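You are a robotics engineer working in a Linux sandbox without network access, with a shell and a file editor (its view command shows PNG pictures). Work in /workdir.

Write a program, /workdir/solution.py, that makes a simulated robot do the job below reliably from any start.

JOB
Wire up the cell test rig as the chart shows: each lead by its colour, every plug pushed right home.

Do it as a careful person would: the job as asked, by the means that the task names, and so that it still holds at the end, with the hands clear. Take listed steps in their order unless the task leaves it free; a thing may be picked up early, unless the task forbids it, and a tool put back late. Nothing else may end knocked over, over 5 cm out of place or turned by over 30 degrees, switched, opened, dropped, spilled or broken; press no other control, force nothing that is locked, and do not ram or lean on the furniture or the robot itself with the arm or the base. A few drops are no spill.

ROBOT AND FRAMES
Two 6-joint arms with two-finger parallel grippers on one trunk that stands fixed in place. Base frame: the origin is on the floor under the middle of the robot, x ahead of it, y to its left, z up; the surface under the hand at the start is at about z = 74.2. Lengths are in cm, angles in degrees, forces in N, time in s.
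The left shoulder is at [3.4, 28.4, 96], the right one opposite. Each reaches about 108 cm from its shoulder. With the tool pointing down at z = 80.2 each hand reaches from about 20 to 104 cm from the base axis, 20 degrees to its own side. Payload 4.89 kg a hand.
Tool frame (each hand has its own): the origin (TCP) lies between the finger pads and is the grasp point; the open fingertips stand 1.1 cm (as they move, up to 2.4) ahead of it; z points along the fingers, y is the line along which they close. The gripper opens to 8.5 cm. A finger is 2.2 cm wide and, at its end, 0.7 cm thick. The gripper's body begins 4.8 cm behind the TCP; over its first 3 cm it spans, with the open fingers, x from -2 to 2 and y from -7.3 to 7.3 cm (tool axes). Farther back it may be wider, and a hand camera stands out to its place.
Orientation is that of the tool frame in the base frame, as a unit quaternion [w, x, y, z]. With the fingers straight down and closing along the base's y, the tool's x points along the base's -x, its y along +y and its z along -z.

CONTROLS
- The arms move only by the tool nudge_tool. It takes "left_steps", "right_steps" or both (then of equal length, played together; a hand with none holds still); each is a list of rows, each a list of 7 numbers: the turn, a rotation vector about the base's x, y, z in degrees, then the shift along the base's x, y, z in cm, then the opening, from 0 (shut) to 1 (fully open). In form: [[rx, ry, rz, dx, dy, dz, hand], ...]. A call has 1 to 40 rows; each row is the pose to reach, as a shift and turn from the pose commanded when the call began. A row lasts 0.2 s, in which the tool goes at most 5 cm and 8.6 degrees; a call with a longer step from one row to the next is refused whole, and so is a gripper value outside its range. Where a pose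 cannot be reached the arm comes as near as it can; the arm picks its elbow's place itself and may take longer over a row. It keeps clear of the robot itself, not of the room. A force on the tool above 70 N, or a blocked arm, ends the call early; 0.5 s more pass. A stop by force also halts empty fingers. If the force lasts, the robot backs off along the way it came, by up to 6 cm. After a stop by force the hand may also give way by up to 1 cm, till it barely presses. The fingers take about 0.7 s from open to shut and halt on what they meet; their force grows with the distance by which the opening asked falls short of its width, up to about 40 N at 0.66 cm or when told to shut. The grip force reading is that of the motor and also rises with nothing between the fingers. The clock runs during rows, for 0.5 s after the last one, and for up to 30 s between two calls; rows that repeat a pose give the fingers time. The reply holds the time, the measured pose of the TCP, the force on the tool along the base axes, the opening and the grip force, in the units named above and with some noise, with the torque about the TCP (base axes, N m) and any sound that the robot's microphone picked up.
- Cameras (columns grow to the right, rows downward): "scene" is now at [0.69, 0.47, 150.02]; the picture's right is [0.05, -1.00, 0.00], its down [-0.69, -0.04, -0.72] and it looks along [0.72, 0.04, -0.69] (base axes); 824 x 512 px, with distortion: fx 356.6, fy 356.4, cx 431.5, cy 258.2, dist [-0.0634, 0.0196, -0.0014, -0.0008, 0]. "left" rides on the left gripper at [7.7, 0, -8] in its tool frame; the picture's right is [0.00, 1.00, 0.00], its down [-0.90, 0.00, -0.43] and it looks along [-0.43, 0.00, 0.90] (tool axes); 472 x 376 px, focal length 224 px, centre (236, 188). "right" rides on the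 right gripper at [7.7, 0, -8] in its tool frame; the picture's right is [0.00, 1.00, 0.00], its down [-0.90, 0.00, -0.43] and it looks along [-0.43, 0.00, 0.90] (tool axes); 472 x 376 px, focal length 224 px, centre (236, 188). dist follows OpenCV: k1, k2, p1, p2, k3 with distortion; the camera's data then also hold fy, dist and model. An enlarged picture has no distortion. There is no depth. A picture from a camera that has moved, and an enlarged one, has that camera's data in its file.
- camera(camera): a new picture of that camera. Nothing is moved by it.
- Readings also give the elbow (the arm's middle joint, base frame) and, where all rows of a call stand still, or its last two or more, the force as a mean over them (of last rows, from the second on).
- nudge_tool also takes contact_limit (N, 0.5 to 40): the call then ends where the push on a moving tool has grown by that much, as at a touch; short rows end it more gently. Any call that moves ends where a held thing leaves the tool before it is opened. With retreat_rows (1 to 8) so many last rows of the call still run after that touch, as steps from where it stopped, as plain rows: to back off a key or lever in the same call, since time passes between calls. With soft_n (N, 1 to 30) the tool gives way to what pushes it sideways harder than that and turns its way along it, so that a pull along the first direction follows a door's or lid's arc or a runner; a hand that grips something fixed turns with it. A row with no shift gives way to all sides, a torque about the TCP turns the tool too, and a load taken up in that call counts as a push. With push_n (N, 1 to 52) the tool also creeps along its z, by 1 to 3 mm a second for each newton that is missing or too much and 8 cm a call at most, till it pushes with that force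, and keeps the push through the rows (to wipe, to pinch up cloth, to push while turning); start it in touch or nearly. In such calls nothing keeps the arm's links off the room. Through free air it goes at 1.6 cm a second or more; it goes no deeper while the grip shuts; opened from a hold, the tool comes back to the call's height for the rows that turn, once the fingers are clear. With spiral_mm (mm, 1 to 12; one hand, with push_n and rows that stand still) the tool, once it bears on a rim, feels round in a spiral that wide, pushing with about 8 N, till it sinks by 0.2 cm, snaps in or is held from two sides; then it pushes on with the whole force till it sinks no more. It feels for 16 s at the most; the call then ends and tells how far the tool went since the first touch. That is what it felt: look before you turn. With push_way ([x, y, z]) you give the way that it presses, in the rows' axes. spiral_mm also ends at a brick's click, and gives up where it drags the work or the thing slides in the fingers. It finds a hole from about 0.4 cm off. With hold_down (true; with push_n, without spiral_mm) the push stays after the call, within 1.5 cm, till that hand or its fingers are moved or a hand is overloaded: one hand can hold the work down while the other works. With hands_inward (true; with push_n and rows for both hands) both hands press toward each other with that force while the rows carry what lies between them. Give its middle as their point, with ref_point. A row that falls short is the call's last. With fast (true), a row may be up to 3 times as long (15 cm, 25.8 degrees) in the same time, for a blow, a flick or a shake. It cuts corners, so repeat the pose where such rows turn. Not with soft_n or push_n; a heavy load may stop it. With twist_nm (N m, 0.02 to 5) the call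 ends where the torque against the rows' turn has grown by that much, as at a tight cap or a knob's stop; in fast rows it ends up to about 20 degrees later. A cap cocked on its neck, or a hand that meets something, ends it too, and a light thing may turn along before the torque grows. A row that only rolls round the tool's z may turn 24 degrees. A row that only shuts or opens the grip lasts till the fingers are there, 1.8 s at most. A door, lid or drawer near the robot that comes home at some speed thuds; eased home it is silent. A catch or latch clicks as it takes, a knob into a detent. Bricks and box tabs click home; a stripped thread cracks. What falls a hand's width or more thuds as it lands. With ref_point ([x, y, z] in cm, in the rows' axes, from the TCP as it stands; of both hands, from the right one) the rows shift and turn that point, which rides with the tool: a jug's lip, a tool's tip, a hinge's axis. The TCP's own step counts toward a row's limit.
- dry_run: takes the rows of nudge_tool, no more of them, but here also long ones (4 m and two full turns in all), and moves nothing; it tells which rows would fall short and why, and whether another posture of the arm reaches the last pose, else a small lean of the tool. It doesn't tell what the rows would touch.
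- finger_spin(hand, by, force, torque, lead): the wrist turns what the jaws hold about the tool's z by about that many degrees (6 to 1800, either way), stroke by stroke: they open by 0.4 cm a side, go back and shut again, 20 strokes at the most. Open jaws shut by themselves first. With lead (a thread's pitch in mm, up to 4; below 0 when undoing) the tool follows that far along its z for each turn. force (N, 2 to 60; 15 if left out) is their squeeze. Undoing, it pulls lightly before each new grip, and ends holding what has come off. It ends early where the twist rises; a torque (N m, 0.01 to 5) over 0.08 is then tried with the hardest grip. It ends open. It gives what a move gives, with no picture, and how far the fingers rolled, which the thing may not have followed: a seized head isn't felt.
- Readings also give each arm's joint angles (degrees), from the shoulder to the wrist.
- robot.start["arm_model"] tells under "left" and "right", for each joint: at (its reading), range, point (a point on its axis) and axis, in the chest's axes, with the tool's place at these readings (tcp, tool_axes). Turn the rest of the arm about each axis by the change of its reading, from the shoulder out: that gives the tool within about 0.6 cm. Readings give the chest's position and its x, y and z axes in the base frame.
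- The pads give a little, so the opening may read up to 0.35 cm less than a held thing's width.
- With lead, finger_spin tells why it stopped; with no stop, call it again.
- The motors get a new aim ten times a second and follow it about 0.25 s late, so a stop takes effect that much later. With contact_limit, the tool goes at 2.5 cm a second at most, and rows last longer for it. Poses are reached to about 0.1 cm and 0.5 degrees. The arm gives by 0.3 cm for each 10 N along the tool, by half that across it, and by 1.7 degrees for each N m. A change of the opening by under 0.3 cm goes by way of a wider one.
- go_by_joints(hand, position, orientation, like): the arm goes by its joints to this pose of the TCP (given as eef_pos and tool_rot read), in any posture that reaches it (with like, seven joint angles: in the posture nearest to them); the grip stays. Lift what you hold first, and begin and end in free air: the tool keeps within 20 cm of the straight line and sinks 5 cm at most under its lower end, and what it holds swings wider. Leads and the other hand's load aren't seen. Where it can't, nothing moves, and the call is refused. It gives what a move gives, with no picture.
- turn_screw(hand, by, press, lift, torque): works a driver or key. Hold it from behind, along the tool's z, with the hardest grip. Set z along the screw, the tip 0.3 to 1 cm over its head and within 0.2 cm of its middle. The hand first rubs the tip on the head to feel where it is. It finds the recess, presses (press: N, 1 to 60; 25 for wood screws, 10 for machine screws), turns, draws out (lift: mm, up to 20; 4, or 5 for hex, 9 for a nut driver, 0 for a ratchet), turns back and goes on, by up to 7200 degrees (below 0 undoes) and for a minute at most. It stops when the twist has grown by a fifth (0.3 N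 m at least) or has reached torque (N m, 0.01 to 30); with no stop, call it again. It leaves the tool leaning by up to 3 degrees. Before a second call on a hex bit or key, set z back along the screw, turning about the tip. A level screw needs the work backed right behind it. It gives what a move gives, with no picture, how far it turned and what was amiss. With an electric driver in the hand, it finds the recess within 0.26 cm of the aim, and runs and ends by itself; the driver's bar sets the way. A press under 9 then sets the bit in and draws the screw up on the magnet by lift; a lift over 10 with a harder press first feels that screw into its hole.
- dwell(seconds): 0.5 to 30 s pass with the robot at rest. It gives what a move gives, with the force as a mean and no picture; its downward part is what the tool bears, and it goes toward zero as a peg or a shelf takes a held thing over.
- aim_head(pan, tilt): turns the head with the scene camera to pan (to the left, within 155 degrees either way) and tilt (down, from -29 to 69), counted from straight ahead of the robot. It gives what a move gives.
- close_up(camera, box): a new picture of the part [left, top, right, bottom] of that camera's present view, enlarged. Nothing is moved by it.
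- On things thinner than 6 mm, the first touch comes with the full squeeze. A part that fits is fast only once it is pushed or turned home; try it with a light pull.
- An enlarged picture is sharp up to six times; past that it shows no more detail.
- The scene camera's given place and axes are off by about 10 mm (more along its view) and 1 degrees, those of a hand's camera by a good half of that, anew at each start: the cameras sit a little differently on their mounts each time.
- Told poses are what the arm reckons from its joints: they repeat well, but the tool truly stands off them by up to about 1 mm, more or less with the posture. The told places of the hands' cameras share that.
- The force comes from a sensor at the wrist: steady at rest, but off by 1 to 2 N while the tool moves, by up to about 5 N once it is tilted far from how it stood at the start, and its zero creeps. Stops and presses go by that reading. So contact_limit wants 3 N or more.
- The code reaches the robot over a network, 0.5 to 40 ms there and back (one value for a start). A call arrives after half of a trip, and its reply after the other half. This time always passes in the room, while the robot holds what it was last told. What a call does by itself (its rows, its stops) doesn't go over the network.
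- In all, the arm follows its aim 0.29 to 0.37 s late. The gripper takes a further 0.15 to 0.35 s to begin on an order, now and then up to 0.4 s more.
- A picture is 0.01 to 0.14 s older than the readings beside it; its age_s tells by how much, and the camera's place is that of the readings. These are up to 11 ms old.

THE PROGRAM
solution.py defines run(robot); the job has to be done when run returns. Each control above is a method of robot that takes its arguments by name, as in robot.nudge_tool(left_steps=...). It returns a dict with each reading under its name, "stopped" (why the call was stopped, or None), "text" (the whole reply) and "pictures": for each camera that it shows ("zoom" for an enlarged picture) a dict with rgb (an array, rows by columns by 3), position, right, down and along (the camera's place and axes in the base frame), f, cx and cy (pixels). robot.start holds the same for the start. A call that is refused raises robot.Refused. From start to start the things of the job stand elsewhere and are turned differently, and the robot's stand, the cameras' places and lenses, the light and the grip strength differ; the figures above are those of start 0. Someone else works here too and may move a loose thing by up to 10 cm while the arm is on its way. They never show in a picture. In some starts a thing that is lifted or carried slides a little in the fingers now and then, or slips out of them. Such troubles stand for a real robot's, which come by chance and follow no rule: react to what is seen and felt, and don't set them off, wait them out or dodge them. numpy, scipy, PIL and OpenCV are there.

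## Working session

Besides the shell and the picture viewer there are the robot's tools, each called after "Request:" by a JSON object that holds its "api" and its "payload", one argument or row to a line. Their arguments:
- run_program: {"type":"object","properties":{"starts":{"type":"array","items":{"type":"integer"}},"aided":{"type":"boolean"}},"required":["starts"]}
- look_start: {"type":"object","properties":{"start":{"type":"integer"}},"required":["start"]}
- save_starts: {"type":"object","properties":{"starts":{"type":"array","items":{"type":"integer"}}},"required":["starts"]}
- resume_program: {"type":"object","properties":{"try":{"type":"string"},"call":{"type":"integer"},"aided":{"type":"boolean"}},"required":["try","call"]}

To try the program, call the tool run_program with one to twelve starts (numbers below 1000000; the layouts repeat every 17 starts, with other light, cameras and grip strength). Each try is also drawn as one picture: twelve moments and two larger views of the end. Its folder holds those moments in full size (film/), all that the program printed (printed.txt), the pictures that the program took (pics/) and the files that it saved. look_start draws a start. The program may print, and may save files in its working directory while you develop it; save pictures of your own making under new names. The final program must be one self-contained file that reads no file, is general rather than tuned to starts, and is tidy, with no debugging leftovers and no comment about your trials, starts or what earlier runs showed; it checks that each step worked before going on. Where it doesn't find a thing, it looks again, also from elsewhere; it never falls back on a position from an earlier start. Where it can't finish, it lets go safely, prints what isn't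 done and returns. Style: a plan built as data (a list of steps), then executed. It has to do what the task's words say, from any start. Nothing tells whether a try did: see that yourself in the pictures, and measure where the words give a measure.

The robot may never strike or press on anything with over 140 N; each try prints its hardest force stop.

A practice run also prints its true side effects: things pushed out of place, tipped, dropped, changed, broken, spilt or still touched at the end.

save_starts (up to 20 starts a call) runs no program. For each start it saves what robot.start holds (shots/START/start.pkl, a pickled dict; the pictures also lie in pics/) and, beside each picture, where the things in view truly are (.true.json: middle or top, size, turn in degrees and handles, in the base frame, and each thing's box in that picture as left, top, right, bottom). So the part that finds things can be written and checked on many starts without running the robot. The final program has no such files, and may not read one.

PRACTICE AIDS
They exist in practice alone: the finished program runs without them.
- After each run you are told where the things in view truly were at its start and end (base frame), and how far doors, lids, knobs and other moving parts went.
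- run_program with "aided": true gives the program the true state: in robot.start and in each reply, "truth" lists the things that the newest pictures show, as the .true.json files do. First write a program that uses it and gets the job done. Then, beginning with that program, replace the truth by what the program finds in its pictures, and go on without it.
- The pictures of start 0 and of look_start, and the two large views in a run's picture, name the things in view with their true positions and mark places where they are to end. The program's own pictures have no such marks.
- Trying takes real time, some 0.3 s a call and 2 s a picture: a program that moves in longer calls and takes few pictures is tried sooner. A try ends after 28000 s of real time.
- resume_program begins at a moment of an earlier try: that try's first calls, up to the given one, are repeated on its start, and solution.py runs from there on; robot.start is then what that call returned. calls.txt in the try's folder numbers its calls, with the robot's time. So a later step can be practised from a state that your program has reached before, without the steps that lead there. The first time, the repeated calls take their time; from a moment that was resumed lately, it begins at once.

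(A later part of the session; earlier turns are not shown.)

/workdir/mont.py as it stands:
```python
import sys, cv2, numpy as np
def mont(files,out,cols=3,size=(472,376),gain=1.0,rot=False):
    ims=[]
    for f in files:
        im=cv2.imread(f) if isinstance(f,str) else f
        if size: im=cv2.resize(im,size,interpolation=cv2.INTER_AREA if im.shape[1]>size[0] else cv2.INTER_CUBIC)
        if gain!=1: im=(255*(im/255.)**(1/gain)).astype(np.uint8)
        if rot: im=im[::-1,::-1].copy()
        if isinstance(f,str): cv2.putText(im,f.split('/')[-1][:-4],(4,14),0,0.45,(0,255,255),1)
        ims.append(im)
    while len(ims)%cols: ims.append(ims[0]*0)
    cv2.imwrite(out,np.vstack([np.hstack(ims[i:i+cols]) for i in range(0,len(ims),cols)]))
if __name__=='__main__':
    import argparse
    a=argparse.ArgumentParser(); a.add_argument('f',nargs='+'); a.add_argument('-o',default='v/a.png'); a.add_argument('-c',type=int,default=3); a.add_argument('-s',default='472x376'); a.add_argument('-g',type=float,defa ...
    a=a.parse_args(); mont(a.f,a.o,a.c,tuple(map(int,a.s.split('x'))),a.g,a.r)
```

View /workdir/v/a.png

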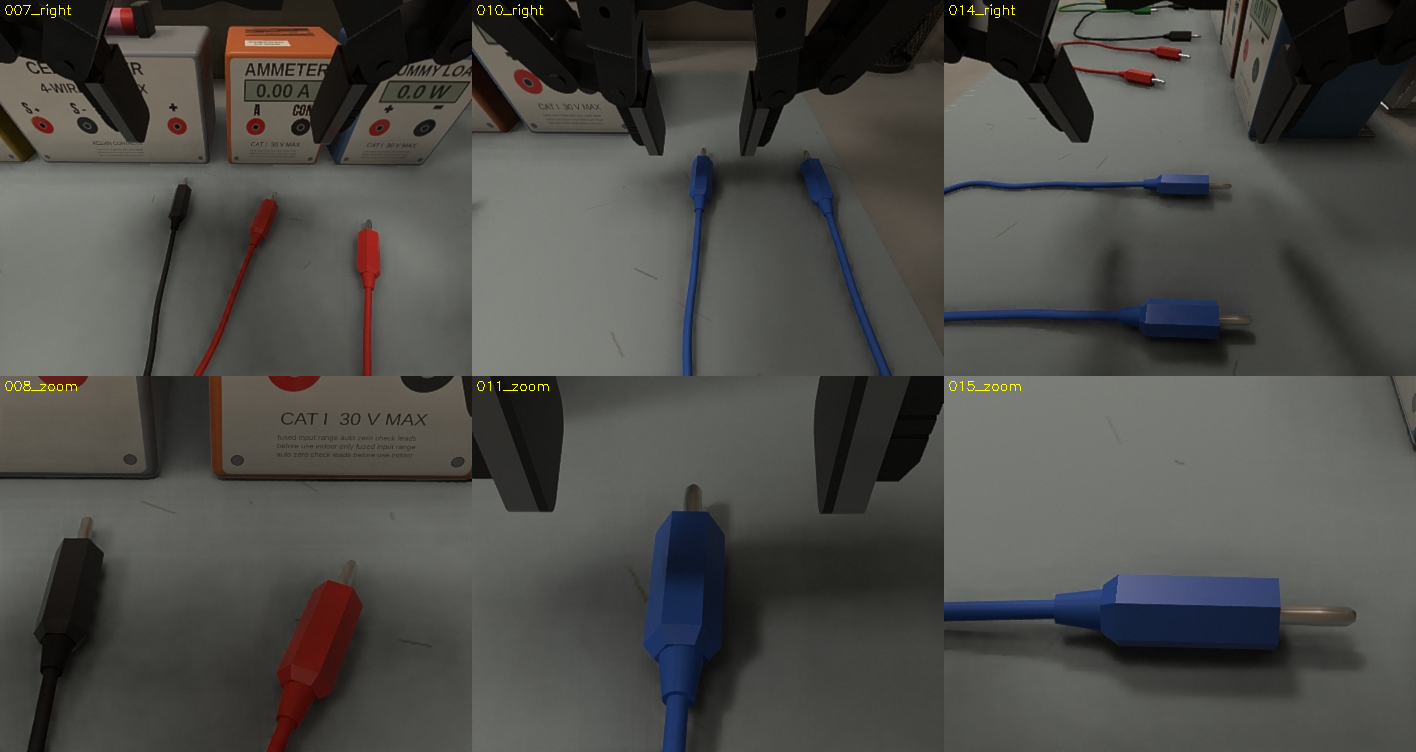

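View /workdir/v/b.png

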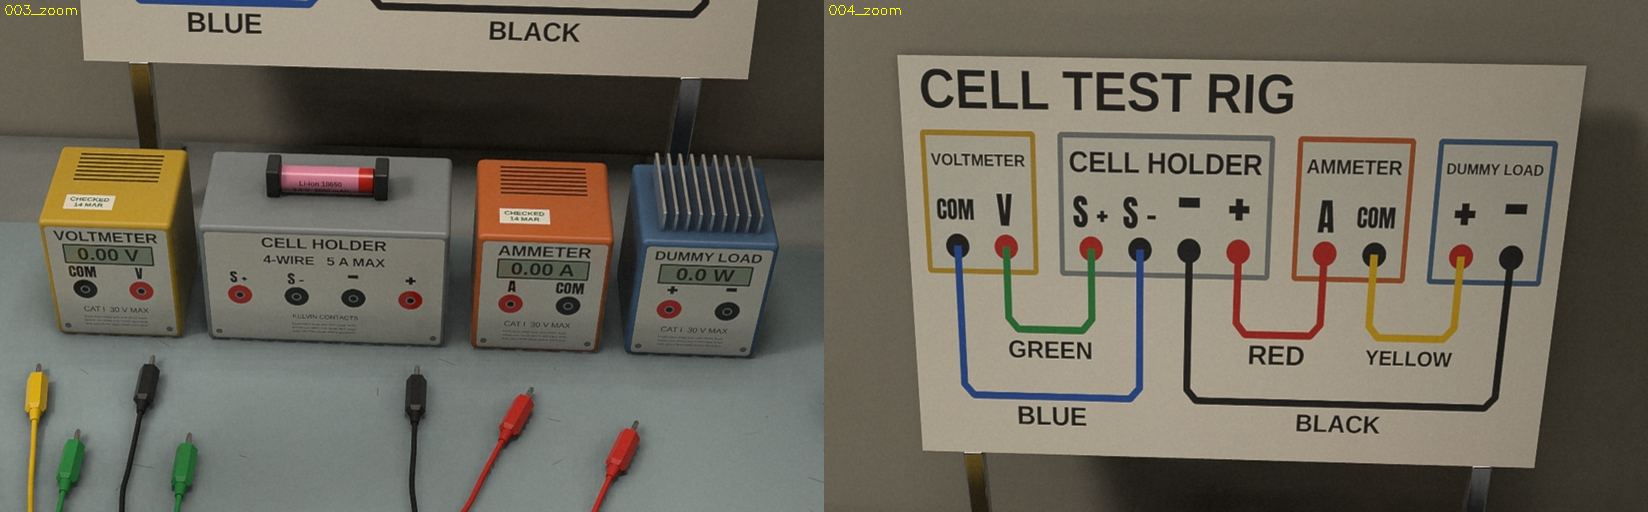

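```bash
cd /workdir; python3 - <<'EOF'
import json,numpy as np
def ray(c,u,v):
    d=np.array(c['along'])+(u-c['cx'])/c['f']*np.array(c['right'])+(v-c['cy'])/c['f']*np.array(c['down']); return np.array(c['position']),d
def onz(c,u,v,z):
    p,d=ray(c,u,v); return p+d*(z-p[2])/d[2]
def onx(c,u,v,x):
    p,d=ray(c,u,v); return p+d*(x-p[0])/d[0]
c=json.load(open('runs/002_start0/pics/007_right.json'))
b=onz(c,472-272,376-165,74.2); print(b)
for u in (42,88,176,255,301,379,424): print(onx(c,472-u,376-126,b[0]))
c=json.load(open('runs/002_start0/pics/003_zoom.json'))
b=onz(c,535,351,74.2); print(b,onz(c,120,338,74.2),onz(c,690,358,74.2))
for u,v in ((85,289),(141,291),(240,294),(296,296),(353,298),(410,300),(511,303),(568,305),(669,309),(727,311),(540,240),(700,210)): print(onx(c,u,v,b[0]))
print(onz(c,416,390,74.8))
EOF
cat > solution.py <<'EOF'
import numpy as np, pickle
from scipy.spatial.transform import Rotation as Rot
def quat(q): return Rot.from_quat([q[1],q[2],q[3],q[0]])
DOWN=Rot.from_quat([0,1,0,0])
def ori(yaw,pitch,roll=0): return Rot.from_euler('z',yaw,degrees=True)*Rot.from_euler('x',roll,degrees=True)*Rot.from_euler('y',-pitch,degrees=True)*DOWN
def run(robot):
    st={'r':robot.start}; log=[]
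    def go(h,p,R,op):
        r=st['r']; p0=np.array(r[h+'_eef_pos']); R0=quat(r[h+'_tool_rot'])
        d=np.array(p)-p0; rv=(R*R0.inv()).as_rotvec(degrees=True)
        n=int(max(np.linalg.norm(d)/4,np.linalg.norm(rv)/7))+1
        rows=[[*(rv*(i+1)/n),*(d*(i+1)/n),op] for i in range(n)]
        rows+= [rows[-1]]*2
        r=robot.nudge_tool(**{h+'_steps':[[float(x) for x in w] for w in rows]})
        st['r']=r
        print(h,np.round(np.array(r[h+'_eef_pos'])-p,2),np.round((quat(r[h+'_tool_rot'])*R.inv()).as_rotvec(degrees=True),2),r['stopped'],r[h+'_joint angles'])
    def dry(h,p,R):
        r=st['r']; p0=np.array(r[h+'_eef_pos']); R0=quat(r[h+'_tool_rot'])
        d=np.array(p)-p0; rv=(R*R0.inv()).as_rotvec(degrees=True)
        r=robot.dry_run(**{h+'_steps':[[float(x) for x in (*rv,*d,1)]]}); print('DRY',h,p,{k:v for k,v in r.items() if k!='truth'})
    go('left',[60,45,100],ori(0,0),1)
    go('right',[60,-45,100],ori(0,0),1)
    dry('right',[86,22,79],ori(0,20)); dry('right',[92,24,79],ori(0,20)); dry('right',[94,34,77],ori(0,15)); dry('right',[60,40,100],ori(0,15)); dry('right',[60,0,77],ori(-170,15)); dry('right',[60,0,77],ori(170,15))
    for h,s in (('right',-1),('left',1)):
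        for (y,yaw,pitch,roll,dist) in [(-12,0,20,0,18),(-2,0,20,0,18),(8,0,20,0,18),(18,0,20,0,18),(4,40,20,0,20),(4,-40,20,0,20),(4,0,-5,0,24),(4,0,38,0,22),(4,0,20,25,20),(4,0,20,-25,20)]:
            R=ori(yaw,pitch,roll); tgt=np.array([87.5,y,78.7])
            cam=tgt-dist*R.apply([-0.432,0,0.902]); p=cam-R.apply([7.7,0,-8])
            go(h,p,R,1)
            r=robot.camera(camera=h); log.append((h,{k:v for k,v in st['r'].items()},r))
            r=robot.close_up(camera=h,box=[118,94,354,282]); log.append((h,{k:v for k,v in st['r'].items()},r))
        go(h,[60,45*s,100],ori(0,0),1)
    print(r.keys(), r['text'])
    pickle.dump(log,open('log.pkl','wb'))
EOF
```

```text
[84.40968501 -6.74680185 74.2       ]
[84.40968501 14.56425259 78.67180328]
[84.40968501 10.41218188 78.67952128]
[84.40968501  2.46122452 78.69430078]
[84.40968501 -4.68538068 78.70758512]
[84.40968501 -8.85054259 78.71532746]
[ 84.40968501 -15.91968997  78.72846782]
[ 84.40968501 -20.00175807  78.7360557 ]
[85.2140771  -8.65376984 74.2       ] [85.0829187  22.08624794 74.2       ] [ 85.02738157 -19.96766265  74.2       ]
[85.2140771  24.17897301 78.72650608]
[85.2140771  20.10249673 78.71242489]
[85.2140771  12.91833051 78.73801129]
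[85.2140771   8.87138701 78.72396896]
[85.2140771   4.76257816 78.71306251]
[85.2140771   0.66439445 78.70218426]
[85.2140771  -6.56770387 78.73380993]
[ 85.2140771  -10.63535784  78.72294726]
[ 85.2140771  -17.82331575  78.66128053]
[ 85.2140771  -21.93336399  78.65362369]
[85.2140771  -8.15228445 84.48982232]
[ 85.2140771  -18.64998561  87.45949537]
[7.99655071e+01 1.00684407e-02 7.48000000e+01]
```

```bash
cd /workdir; sed -i 's/87.5,y,78.7/84.3,y,78.7/' solution.py
```

```text
(no output)
```

Request:
{"api": "run_program", "payload": {
  "starts": [0],
  "aided": true
}}

```text
start 0: the program ran to its end; ended at 62 s after 70 calls; force stops 0; side effects: none; picture: runs/003_start0/film.png
truly, at the start (base frame, cm): yellow lead middle [66.1, 29.8, 74.5]; yellow plug middle [76.2, 35.2, 74.8], turned -81.0 degrees; yellow plug middle [77.4, 27.7, 74.8], turned -81.0 degrees; green lead middle [60.3, 20.2, 74.6]; green plug middle [71.1, 24.1, 74.8], turned -90.0 degrees; green plug middle [71.1, 16.5, 74.8], turned -90.0 degrees; black lead middle [66.0, 10.7, 74.4]; black plug middle [78.6, 20.1, 74.8], turned -90.0 degrees; black plug middle [78.6, 1.3, 74.8], turned -90.0 degrees; red lead middle [65.5, -5.0, 74.5]; red plug middle [77.0, -5.6, 74.8], turned -112.0 degrees; red plug middle [74.1, -12.7, 74.8], turned -112.0 degrees; blue lead middle [67.9, -31.7, 74.5]; blue plug middle [78.8, -28.2, 74.8], turned -91.0 degrees; blue plug middle [78.6, -35.8, 74.8], turned -91.0 degrees
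truly, at the end (base frame, cm): yellow lead middle [66.1, 29.8, 74.5]; yellow plug middle [76.2, 35.2, 74.8], turned -81.0 degrees; yellow plug middle [77.4, 27.7, 74.8], turned -81.0 degrees; green lead middle [60.3, 20.2, 74.6]; green plug middle [71.1, 24.1, 74.8], turned -90.0 degrees; green plug middle [71.1, 16.5, 74.8], turned -90.0 degrees; black lead middle [66.0, 10.7, 74.4]; black plug middle [78.6, 20.1, 74.8], turned -90.0 degrees; black plug middle [78.6, 1.3, 74.8], turned -90.0 degrees; red lead middle [65.5, -5.0, 74.5]; red plug middle [77.0, -5.6, 74.8], turned -112.0 degrees; red plug middle [74.1, -12.7, 74.8], turned -112.0 degrees; blue lead middle [67.9, -31.7, 74.5]; blue plug middle [78.8, -28.2, 74.8], turned -91.0 degrees; blue plug middle [78.6, -35.8, 74.8], turned -91.0 degrees; pencil middle [98.3, -48.9, 82.9], turned -29.0 degrees
ght hand would fall short': 'row 1 (row 1: joint 6 at its end (1 is at the shoulder); short by 4.9 cm and 17.0 degrees; another posture of the arm reaches the last pose)', 'pictures': {}}
DRY right [60, 0, 77] {'stopped': None, 'text': 'every row is in reach', 'every row is in reach': '', 'pictures': {}}
right [-0.01 -0.19 -0.15] [-0.05  0.42 -0.36] None [13.5, 44.2, 0.0, 77.6, 140.8, 94.7, 13.0]
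right [-0.01 -0.01  0.04] [-0.15 -0.04  0.21] None [20.9, 49.7, 0.0, 66.9, 135.4, 97.0, 19.6]
right [-0.03  0.   -0.04] [ 0.23 -0.28  0.04] None [27.5, 57.6, 0.0, 51.5, 127.4, 99.0, 26.0]
right [0.05 0.03 0.04] [ 0.13 -0.04 -0.09] None [33.2, 72.0, 0.0, 22.3, 111.2, 100.8, 31.6]
right [-0.04 -0.06 -0.02] [-0.09  0.12 -0.  ] None [19.0, 49.2, 0.0, 65.6, 133.5, 83.0, -19.8]
right [0.03 0.   0.03] [-0.05  0.17  0.2 ] None [29.4, 62.8, 0.0, 36.2, 106.2, 108.6, 67.9]
right [-0.35  0.41 -0.7 ] [-1.16 -3.74 -5.57] None [22.7, 74.9, 0.0, 1.4, 74.8, 90.3, 28.3]
right [-0.01 -0.04  0.02] [0.11 0.19 0.04] None [29.2, 47.3, 0.0, 81.2, 162.7, 107.3, 23.9]
right [ 0.02 -0.01  0.  ] [ 0.05 -0.2  -0.44] None [15.9, 46.6, 0.0, 78.0, 152.1, 73.4, 24.8]
right [-0.02 -0.02  0.01] [-0.12  0.17 -0.01] None [33.4, 66.4, 0.0, 32.8, 103.4, 121.4, 27.7]
right [-0.04  0.27 -0.13] [0.23 0.   0.34] None [-17.5, 7.7, 0.0, 103.3, 111.0, 89.7, -17.8]
left [-0.   -0.01  0.09] [ 0.05 -0.04  0.36] None [30.0, 62.3, 0.0, 41.7, 121.3, 100.1, 28.8]
left [-0.05 -0.01 -0.02] [ 0.04 -0.04 -0.23] None [23.7, 52.7, 0.0, 61.1, 132.2, 97.9, 22.2]
left [ 0.03 -0.02 -0.01] [ 0.04 -0.04 -0.23] None [16.7, 46.2, 0.0, 73.7, 139.1, 95.7, 15.5]
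left [-0.01  0.07 -0.04] [-0.04 -0.04  0.23] None [8.9, 41.6, 0.0, 82.7, 144.1, 93.2, 8.6]
left [ 0.03 -0.03  0.05] [-0.15  0.22  0.11] None [24.6, 54.2, 0.0, 53.3, 116.2, 107.8, 63.3]
left [ 0.01 -0.01 -0.03] [-0.03 -0.22 -0.02] None [13.3, 44.5, 0.0, 74.4, 137.1, 81.2, -25.3]
left [-0.03  0.02 -0.02] [-0.24  0.04 -0.22] None [16.9, 61.6, 0.0, 26.5, 83.4, 88.4, 16.6]
left [ 0.02 -0.03  0.03] [-0.18 -0.07  0.18] None [23.3, 42.7, 0.0, 91.0, 169.4, 104.1, 18.9]
left [ 0.01 -0.03 -0.02] [0.08 0.27 0.14] None [28.9, 56.9, 0.0, 52.3, 116.0, 120.9, 22.5]
left [0.02 0.03 0.07] [ 0.2  -0.21 -0.23] None [9.5, 42.6, 0.0, 85.1, 153.0, 70.6, 18.1]
left [-0.04 -0.01 -0.07] [-0.23 -0.23  0.34] None [-17.6, 7.7, 0.0, 103.2, 111.0, 89.8, -17.3]
dict_keys(['stopped', 'text', '2.00 times; it has an f, cx and cy of its own', 'truth', 'pictures']) 2.00 times; it has an f, cx and cy of its own
```

```bash
cd /workdir; D=$(ls -d runs/* | tail -1); ls $D; grep DRY $D/printed.txt | cut -c1-700; python3 mont.py $(ls $D/pics/*.png | sed -n 4,23p) -c 5 -s 378x300 -r
```

```text
calls.txt
film
film.png
log.pkl
pics
printed.txt
solution.py
DRY right [86, 22, 79] {'stopped': None, 'text': 'right hand would fall short: row 1 (row 1: joint 3 at its end (1 is at the shoulder); short by 4.9 cm and 1.0 degrees; no clear posture reaches the last pose from here)', 'right hand would fall short': 'row 1 (row 1: joint 3 at its end (1 is at the shoulder); short by 4.9 cm and 1.0 degrees; no clear posture reaches the last pose from here)', 'pictures': {}}
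DRY right [92, 24, 79] {'stopped': None, 'text': 'right hand would fall short: row 1 (row 1: joint 3 at its end (1 is at the shoulder); short by 12.4 cm and 2.0 degrees; no clear posture reaches the last pose from here)', 'right hand would fall short': 'row 1 (row 1: joint 3 at its end (1 is at the shoulder); short by 12.4 cm and 2.0 degrees; no clear posture reaches the last pose from here)', 'pictures': {}}
DRY right [94, 34, 77] {'stopped': None, 'text': 'right hand would fall short: row 1 (row 1: joint 3 at its end (1 is at the shoulder); short by 24.0 cm and 4.0 degrees; no clear posture reaches the last pose from here)', 'right hand would fall short': 'row 1 (row 1: joint 3 at its end (1 is at the shoulder); short by 24.0 cm and 4.0 degrees; no clear posture reaches the last pose from here)', 'pictures': {}}
DRY right [60, 40, 100] {'stopped': None, 'text': 'right hand would fall short: row 1 (row 1: joint 3 at its end (1 is at the shoulder); short by 7.6 cm and 1.0 degrees; no clear posture reaches the last pose from here)', 'right hand would fall short': 'row 1 (row 1: joint 3 at its end (1 is at the shoulder); short by 7.6 cm and 1.0 degrees; no clear posture reaches the last pose from here)', 'pictures': {}}
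DRY right [60, 0, 77] {'stopped': None, 'text': 'right hand would fall short: row 1 (row 1: joint 6 at its end (1 is at the shoulder); short by 4.9 cm and 17.0 degrees; another posture of the arm reaches the last pose)', 'right hand would fall short': 'row 1 (row 1: joint 6 at its end (1 is at the shoulder); short by 4.9 cm and 17.0 degrees; another posture of the arm reaches the last pose)', 'pictures': {}}
DRY right [60, 0, 77] {'stopped': None, 'text': 'every row is in reach', 'every row is in reach': '', 'pictures': {}}
```

View /workdir/v/a.png

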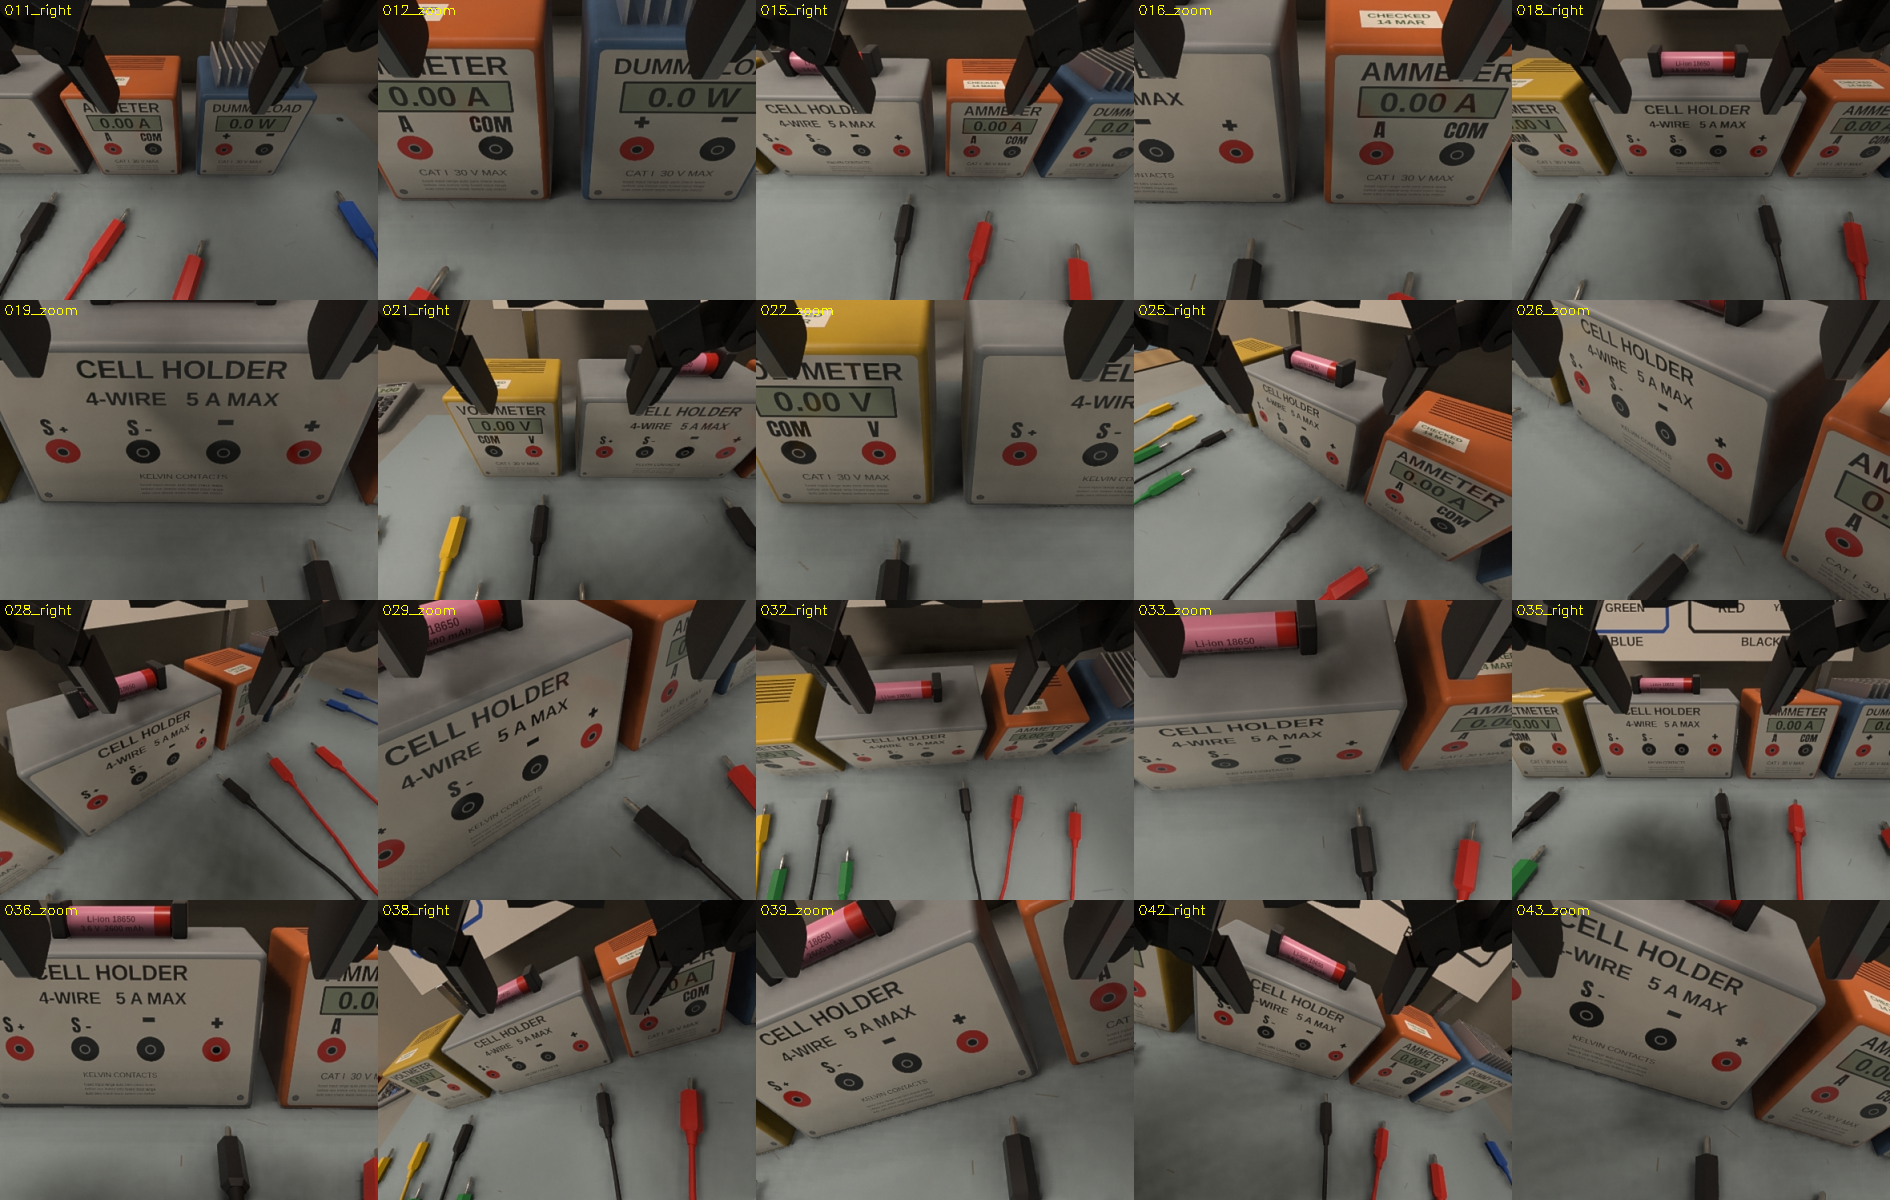

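```bash
cd /workdir; cat > cal_test.py <<'EOF'
import pickle,sys,numpy as np,cv2
from scipy.spatial.transform import Rotation as Rot
from scipy.optimize import least_squares
from scipy import ndimage as ndi
np.set_printoptions(precision=3,suppress=True,linewidth=150)
log=pickle.load(open(sys.argv[1],'rb'))
def cam(p,m=np.zeros(6)):
    A=np.array([p['right'],p['down'],p['along']]).T
    return p['position']+A@m[3:], A@Rot.from_rotvec(m[:3],degrees=True).as_matrix()
def proj(p,m,X):
    c,A=cam(p,m); q=(X-c)@A
    return np.stack([p['cx']+p['f']*q[...,0]/q[...,2],p['cy']+p['f']*q[...,1]/q[...,2]],-1)+PIX
PIX=float(sys.argv[2])
offs=np.array([23,19,12,8,4,0,-7,-11,-18,-22.])
S=np.stack([np.full(10,84.3),2.3+offs,np.full(10,78.7)],1)
def disc(p,m,X):
    g=np.arange(-60,61)*0.04
    G=X+g[None,:,None]*np.array([0,1,0])+g[:,None,None]*np.array([0,0,1])
    uv=proj(p,m,G).astype(np.float32)
    c=uv[60,60]
    if not(20<c[0]<452 and 20<c[1]<356): return None
    im=cv2.remap(p['rgb'][...,1].astype(np.float32),uv[...,0],uv[...,1],cv2.INTER_LINEAR)
    k=np.arange(-27,28)*0.04; r=np.hypot(k[:,None],k[None,:])
    T=(r>0.85).astype(np.float32)
    sc=cv2.matchTemplate(im,T,cv2.TM_CCOEFF_NORMED); _,mx,_,loc=cv2.minMaxLoc(sc)
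    if mx<0.75: return None
    c=np.array(loc)+27.
    a=np.linspace(0,2*np.pi,48,endpoint=False); d=np.stack([np.cos(a),np.sin(a)],1)
    rr=np.arange(0.6,1.1,0.01)/0.04
    for it in range(2):
        P=c+d[:,None]*rr[None,:,None]
        pr=ndi.map_coordinates(im,[P[...,1],P[...,0]],order=1)
        lo=pr[:,:6].mean(1,keepdims=True); hi=pr[:,-6:].mean(1,keepdims=True)
        e=rr[0]+(np.clip((hi-pr)/(hi-lo+1e-6),0,1)).sum(1)*(rr[1]-rr[0])
        s=np.linalg.lstsq(np.c_[d,np.ones(48)],e,rcond=None)[0]; c=c+s[:2]
    res=np.std(e-np.c_[d,np.ones(48)]@s)*.04
    if res>0.03: return None
    Y=X+np.array([0,(c[0]-60)*.04,(c[1]-60)*.04])
    return proj(p,m,Y),s[2]*.04,res
for h in ('right','left'):
  for kind in (h,'zoom'):
   for sel in (range(10),[1,2,4,5,6,7]):
    m=np.zeros(6); X=S.copy()
    pics=[r['pictures'][kind] for hh,_,r in log if hh==h and kind in r['pictures']]
    pics=[pics[i] for i in sel]
    for it in range(2):
        obs=[]
        for p in pics:
            for i in range(10):
                d=disc(p,m,X[i])
                if d: obs.append((p,i,*d))
        def f(x):
            XX=x[6:].reshape(10,3)
            return np.concatenate([(proj(p,x[:6],XX[i])-uv)/p['f']*20 for p,i,uv,_,_ in obs]+[1e-4*(XX-S).ravel()])
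        s=least_squares(f,np.r_[m,X.ravel()]); m=s.x[:6]; X=s.x[6:].reshape(10,3)
    print(h,kind,len(obs),'rms',np.std(s.fun[:-30]).round(4),'m',m,'rad',np.median([o[3] for o in obs]).round(3))
    if len(sel)==10: print((X-S).T)
EOF
python3 cal_test.py runs/003_start0/log.pkl -0.5;  python3 cal_test.py runs/003_start0/log.pkl 0 | grep rms
python3 - <<'EOF'
import pickle,numpy as np
from scipy.spatial.transform import Rotation as Rot
np.set_printoptions(precision=4,suppress=True,linewidth=150)
log=pickle.load(open('/workdir/runs/003_start0/log.pkl','rb'))
for h,s,r in log[:20:3]:
    p=list(r['pictures'].values())[0]; q=s[h+'_tool_rot']; R=Rot.from_quat([*q[1:],q[0]]).as_matrix()
    print(R.T@(p['position']-s[h+'_eef_pos']),R.T@p['along'],R.T@p['right'], list(r.keys()))
EOF
```

```text
right right 71 rms 0.0147 m [ 0.414  0.307 -0.452 -0.42   0.059 -0.173] rad 0.839
[[-0.39  -0.385 -0.355 -0.359 -0.358 -0.362 -0.351 -0.351 -0.362 -0.353]
 [-0.288 -0.292 -0.281 -0.291 -0.289 -0.297 -0.303 -0.31  -0.299 -0.288]
 [ 0.113  0.12   0.1    0.109  0.108  0.118  0.108  0.114  0.136  0.131]]
right right 44 rms 0.0105 m [ 0.481  0.205 -0.492 -0.397  0.101 -0.278] rad 0.844
right zoom 44 rms 0.0102 m [ 0.465  0.258 -0.453 -0.403  0.088 -0.187] rad 0.849
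[[-0.091 -0.094 -0.373 -0.365 -0.343 -0.346 -0.35  -0.409 -0.152 -0.213]
 [-0.117 -0.21  -0.293 -0.287 -0.283 -0.293 -0.302 -0.307 -0.343 -0.369]
 [-0.156 -0.148  0.13   0.132  0.11   0.118  0.127  0.19  -0.056  0.006]]
right zoom 27 rms 0.0066 m [ 0.545  0.21  -0.488 -0.399  0.154 -0.283] rad 0.851
left left 67 rms 0.0114 m [ 0.692 -0.175  0.287  0.225 -0.253  0.278] rad 0.847
[[-0.254 -0.271 -0.246 -0.246 -0.248 -0.255 -0.265 -0.281 -0.29  -0.32 ]
 [-0.295 -0.295 -0.294 -0.3   -0.296 -0.299 -0.303 -0.305 -0.284 -0.255]
 [ 0.055  0.071  0.05   0.048  0.043  0.047  0.047  0.057  0.065  0.081]]
left left 40 rms 0.007 m [ 0.668 -0.171  0.34   0.214 -0.281  0.251] rad 0.849
left zoom 41 rms 0.0102 m [ 0.7   -0.148  0.318  0.211 -0.241  0.253] rad 0.854
[[-0.036 -0.059 -0.26  -0.248 -0.246 -0.249 -0.265 -0.314 -0.166  0.   ]
 [-0.174 -0.251 -0.294 -0.298 -0.298 -0.306 -0.31  -0.305 -0.331  0.   ]
 [-0.135 -0.119  0.08   0.068  0.059  0.056  0.062  0.099 -0.06   0.   ]]
left zoom 27 rms 0.0062 m [ 0.657 -0.114  0.335  0.19  -0.3    0.238] rad 0.855
right right 71 rms 0.0139 m [ 0.311  0.338 -0.452 -0.384  0.06  -0.175] rad 0.839
right right 44 rms 0.0098 m [ 0.36   0.269 -0.494 -0.373  0.098 -0.279] rad 0.844
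right zoom 44 rms 0.01 m [ 0.402  0.307 -0.452 -0.398  0.087 -0.187] rad 0.849
right zoom 27 rms 0.0064 m [ 0.481  0.263 -0.488 -0.394  0.152 -0.282] rad 0.85
left left 67 rms 0.0113 m [ 0.574 -0.143  0.286  0.26  -0.256  0.276] rad 0.846
left left 40 rms 0.0072 m [ 0.544 -0.097  0.335  0.234 -0.283  0.255] rad 0.849
left zoom 41 rms 0.0101 m [ 0.637 -0.095  0.317  0.215 -0.242  0.254] rad 0.854
left zoom 27 rms 0.0062 m [ 0.593 -0.061  0.334  0.195 -0.301  0.24 ] rad 0.855
[ 7.6981  0.0229 -8.0777] [-0.4312 -0.0004  0.9022] [0.0007 1.     0.0008] ['stopped', 'text', 'taken', 'truth', 'pictures']
[ 7.7178 -0.0172 -8.0833] [-0.4323  0.0001  0.9017] [-0.0012  1.     -0.0007] ['stopped', 'text', '2.00 times; it has an f, cx and cy of its own', 'truth', 'pictures']
[ 7.7143  0.0052 -8.0927] [-0.4315 -0.0003  0.9021] [0.0016 1.     0.001 ] ['stopped', 'text', 'taken', 'truth', 'pictures']
[ 7.7272  0.0531 -8.1051] [-0.4325 -0.0012  0.9016] [0.0003 1.     0.0014] ['stopped', 'text', '2.00 times; it has an f, cx and cy of its own', 'truth', 'pictures']
[ 7.7138  0.0137 -8.0698] [-0.4322 -0.0003  0.9018] [0.0011 0.9999 0.0009] ['stopped', 'text', 'taken', 'truth', 'pictures']
[ 7.6761 -0.0097 -8.0833] [-0.432   0.0001  0.9019] [-0.0004  1.     -0.0002] ['stopped', 'text', '2.00 times; it has an f, cx and cy of its own', 'truth', 'pictures']
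[ 7.7279 -0.0108 -8.0739] [-0.4326 -0.0007  0.9016] [-0.0003  1.      0.0006] ['stopped', 'text', 'taken', 'truth', 'pictures']
```

```bash
cd /workdir; cat > devlib.py <<'EOF'
import numpy as np, pickle
from scipy.spatial.transform import Rotation as Rot
np.set_printoptions(precision=2,suppress=True,linewidth=170)
def quat(q): return Rot.from_quat([q[1],q[2],q[3],q[0]])
DOWN=Rot.from_quat([0,1,0,0])
def ori(yaw,pitch,roll=0): return Rot.from_euler('z',yaw,degrees=True)*Rot.from_euler('x',roll,degrees=True)*Rot.from_euler('y',-pitch,degrees=True)*DOWN
class D:
    def __init__(s,robot): s.robot=robot; s.r=robot.start; s.log=[]
    def pos(s,h): return np.array(s.r[h+'_eef_pos'])
    def rot(s,h): return quat(s.r[h+'_tool_rot'])
    def show(s,h,tag=''):
        r=s.r
        extra=[l for l in r['text'].split('\n') if not l.startswith(('left','right','chest','head','time_s'))]
        print(tag,h,r['time_s'],r[h+'_eef_pos'],r[h+'_tool_rot'],'F',r[h+'_force'],'M',r[h+'_moment'],'w',r[h+'_width'],r[h+'_grip_force'],r['stopped'],extra)
    def rows(s,h,rows,tag='',**k):
        s.r=s.robot.nudge_tool(**{h+'_steps':[[float(x) for x in w] for w in rows]},**k); s.show(h,tag)
    def go(s,h,p,R,op,v=4,tag='',hold=1,**k):
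        d=np.array(p)-s.pos(h); rv=(R*s.rot(h).inv()).as_rotvec(degrees=True)
        n=int(max(np.linalg.norm(d)/v,np.linalg.norm(rv)/7))+1
        rows=[[*(rv*(i+1)/n),*(d*(i+1)/n),op] for i in range(n)]
        s.rows(h,rows+[rows[-1]]*hold,tag,**k)
    def rel(s,h,d,op,v=4,tag='',hold=1,**k):
        d=np.array(d,float); n=int(np.linalg.norm(d)/v)+1
        rows=[[0,0,0,*(d*(i+1)/n),op] for i in range(n)]
        s.rows(h,rows+[rows[-1]]*hold,tag,**k)
    def pic(s,c,box=None,name=None):
        r=s.robot.close_up(camera=c,box=box) if box else s.robot.camera(camera=c)
        s.log.append((c,s.r,r))
        if name and 'truth' in r: print('    ',[(t['centre'],t.get('yaw'),t.get('tilt'),t.get('foot_top_z')) for t in r['truth'] if t['name']==name])
        return r
    def save(s): pickle.dump(s.log,open('log.pkl','wb'))
EOF
cat devlib.py > solution.py; cat >> solution.py <<'EOF'
def run(robot):
    d=D(robot); h='right'
    d.go('left',[60,45,100],ori(0,0),1)
    Z=[177,180,295,274]
    for k,sy in enumerate([2.0,-5.0]):
        if k==0: c=np.array([77.0,-5.6,74.8]); yaw=-22
        else:
            r=d.pic(h,name='red plug'); t=[t for t in r['truth'] if t['name']=='red plug' and t['centre'][2]<76][0]; c=np.array(t['centre']); yaw=t['yaw']+90
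        a=np.array([np.cos(np.radians(yaw)),np.sin(np.radians(yaw)),0])
        R=ori(yaw,15); tip=c-0.5*a; tip[2]=74.3+0.1+1.1*np.sin(np.radians(15)); p=tip-R.apply([0,0,2.38])
        d.go(h,p+[0,0,5],R,0.33,tag='above')
        if k==0:
            for i in range(3): d.r=robot.dwell(seconds=0.5); d.show(h,'dwell')
        d.pic(h,[157,130,315,256],'red plug')
        d.go(h,p+[0,0,0.5],R,0.33,v=2,tag='near')
        if k==0:
            for i in range(9): 
                d.rel(h,[0,0,-0.1],0.33,hold=2)
                if d.r[h+'_force'][2]>4: break
            d.rel(h,[0,0,0.3],0.33)
        d.go(h,p,R,0.33,v=2,tag='down')
        d.pic(h,Z,'red plug')
        d.rows(h,[[0]*7],'shut')
        d.pic(h,Z,'red plug')
        d.rel(h,[0,0,4],0,v=2,tag='lift')
        d.pic(h,Z,'red plug')
        R2=ori(0,15); pt=R.inv().apply(c+2.85*a+[0,0,0.15]-p); print('pin in tool',pt)
        S=np.array([83.94,sy,78.81])
        d.go(h,S-[1.0,0,0]-R2.apply(pt),R2,0,v=2,tag='front')
        d.pic(h,Z,'red plug')
        if k==0:
            Rl=ori(-70,35); cam=S+[-1,0,0]+np.array([-7,19,7]); d.go('left',cam-Rl.apply([7.7,0,-8])+[0,8,0],Rl,1)
            d.pic('left'); d.pic('left',[177,190,295,284],'red plug')
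        for i in range(11):
            d.rel(h,[0.3 if i else 0.8,0,0],0,hold=2,tag='in')
            if i in(0,2,5): d.pic(h,Z,'red plug')
            if d.r[h+'_force'][0]<-25: break
        d.pic(h,Z,'red plug')
        if k==0: d.pic('left',[177,190,295,284],'red plug')
        d.rel(h,[-0.3,0,0],0,tag='ease')
        d.rows(h,[[0,0,0,0,0,0,0.3]],'open')
        d.pic(h,Z,'red plug')
        d.rel(h,[-1,0,4],0.3,v=2,tag='up')
        d.pic(h,[157,130,315,256],'red plug')
        if k==0: d.pic('left',[177,190,295,284],'red plug')
        d.go(h,[72,-10,92],ori(0,0),1)
    d.save()
EOF
cat > last.sh <<'EOF'
ls -d /workdir/runs/* | tail -1
EOF
chmod +x last.sh
```

```text
(no output)
```

Request:
{"api": "run_program", "payload": {
  "starts": [0],
  "aided": true
}}

```text
start 0: the program ran to its end; ended at 79 s after 82 calls; force stops 1, the hardest at 70 N; side effects: none; picture: runs/004_start0/film.png
truly, at the start (base frame, cm): yellow lead middle [66.1, 29.8, 74.5]; yellow plug middle [76.2, 35.2, 74.8], turned -81.0 degrees; yellow plug middle [77.4, 27.7, 74.8], turned -81.0 degrees; green lead middle [60.3, 20.2, 74.6]; green plug middle [71.1, 24.1, 74.8], turned -90.0 degrees; green plug middle [71.1, 16.5, 74.8], turned -90.0 degrees; black lead middle [66.0, 10.7, 74.4]; black plug middle [78.6, 20.1, 74.8], turned -90.0 degrees; black plug middle [78.6, 1.3, 74.8], turned -90.0 degrees; red lead middle [65.5, -5.0, 74.5]; red plug middle [77.0, -5.6, 74.8], turned -112.0 degrees; red plug middle [74.1, -12.7, 74.8], turned -112.0 degrees; blue lead middle [67.9, -31.7, 74.5]; blue plug middle [78.8, -28.2, 74.8], turned -91.0 degrees; blue plug middle [78.6, -35.8, 74.8], turned -91.0 degrees
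truly, at the end (base frame, cm): yellow lead middle [66.1, 29.8, 74.5]; yellow plug middle [76.2, 35.2, 74.8], turned -81.0 degrees; yellow plug middle [77.4, 27.7, 74.8], turned -81.0 degrees; green lead middle [60.3, 20.2, 74.6]; green plug middle [71.1, 24.1, 74.8], turned -90.0 degrees; green plug middle [71.1, 16.5, 74.8], turned -90.0 degrees; black lead middle [66.0, 10.7, 74.4]; black plug middle [78.6, 20.1, 74.8], turned -90.0 degrees; black plug middle [78.6, 1.3, 74.8], turned -90.0 degrees; red lead middle [72.1, -1.4, 76.6]; red plug middle [82.7, 2.0, 78.7], turned -90.0 degrees; red plug middle [82.6, -5.0, 78.7], turned -90.0 degrees; blue lead middle [67.9, -31.7, 74.5]; blue plug middle [78.8, -28.2, 74.8], turned -91.0 degrees; blue plug middle [78.6, -35.8, 74.8], turned -91.0 degrees
 N']
in right 64.0 [80.34, -4.98, 80.89] [0.133, -0.001, 0.991, 0.0] F [-3.5, 1.3, 0.7] M [0.06, -0.18, 0.05] w 1.44 39.8 None ['stops so far: 1, the hardest at 70 N']
     [([82.7, 2.0, 78.7], -90.0, 90, [78.1, 79.3]), ([81.5, -5.0, 78.7], -91.0, 90, [78.1, 79.3])]
in right 65.3 [80.63, -4.96, 80.89] [0.134, -0.002, 0.991, 0.0] F [-4.0, 1.3, 1.0] M [0.12, -0.26, 0.09] w 1.44 39.9 None ['stops so far: 1, the hardest at 70 N']
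in right 66.6 [80.86, -4.98, 80.88] [0.133, -0.002, 0.991, 0.0] F [-6.4, 0.7, 2.1] M [0.15, -0.21, 0.08] w 1.44 39.8 None ['stops so far: 1, the hardest at 70 N']
in right 67.9 [81.05, -4.98, 80.87] [0.131, -0.001, 0.991, -0.001] F [-10.1, 0.1, 2.2] M [0.09, -0.03, 0.03] w 1.44 39.5 None ['stops so far: 1, the hardest at 70 N']
     [([82.7, 2.0, 78.7], -90.0, 90, [78.1, 79.3]), ([82.2, -5.0, 78.7], -90.0, 90, [78.0, 79.3])]
in right 69.2 [81.36, -4.98, 80.9] [0.13, -0.001, 0.992, -0.001] F [-9.1, -0.3, 1.6] M [0.14, -0.04, 0.05] w 1.44 40.0 None ['heard: snap', 'stops so far: 1, the hardest at 70 N']
in right 70.5 [81.47, -4.98, 80.88] [0.129, -0.002, 0.992, -0.001] F [-14.5, -1.0, 3.0] M [0.08, 0.07, 0.04] w 1.44 39.8 None ['stops so far: 1, the hardest at 70 N']
in right 71.8 [81.5, -4.98, 80.88] [0.125, -0.001, 0.992, -0.002] F [-23.2, -3.1, 4.3] M [0.15, 0.2, 0.02] w 1.44 39.9 None ['stops so far: 1, the hardest at 70 N']
in right 73.0 [81.57, -4.96, 80.84] [0.118, -0.001, 0.993, -0.003] F [-32.0, -3.6, 4.2] M [0.0, 0.31, -0.03] w 1.44 39.8 None ['stops so far: 1, the hardest at 70 N']
     [([82.7, 2.0, 78.7], -90.0, 90, [78.1, 79.3]), ([82.7, -5.0, 78.7], -91.0, 91, [78.0, 79.3])]
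ease right 74.2 [81.56, -4.97, 80.82] [0.122, -0.001, 0.993, -0.002] F [-22.9, -2.8, 3.0] M [0.15, 0.29, 0.03] w 1.44 39.8 None ['stops so far: 1, the hardest at 70 N']
open right 75.8 [81.63, -4.98, 80.75] [0.121, -0.001, 0.993, -0.002] F [-1.4, -1.4, 0.0] M [0.18, -0.19, 0.03] w 2.6 0.1 None ['stops so far: 1, the hardest at 70 N']
     [([82.7, 2.0, 78.7], -90.0, 90, [78.1, 79.3]), ([82.6, -5.0, 78.7], -90.0, 91, [78.0, 79.3])]
up right 77.3 [81.19, -5.0, 84.83] [0.131, -0.001, 0.991, -0.002] F [-1.7, -1.1, -0.4] M [0.15, -0.25, 0.02] w 2.6 0.2 None ['stops so far: 1, the hardest at 70 N']
     [([82.7, 2.0, 78.7], -90.0, 90, [78.1, 79.3]), ([82.6, -5.0, 78.7], -90.0, 91, [78.0, 79.3])]
 right 79.0 [72.07, -10.07, 92.04] [0.002, -0.001, 1.0, 0.002] F [-0.8, -0.2, -0.4] M [0.02, -0.11, -0.01] w 8.52 0.0 None ['stops so far: 1, the hardest at 70 N']
```

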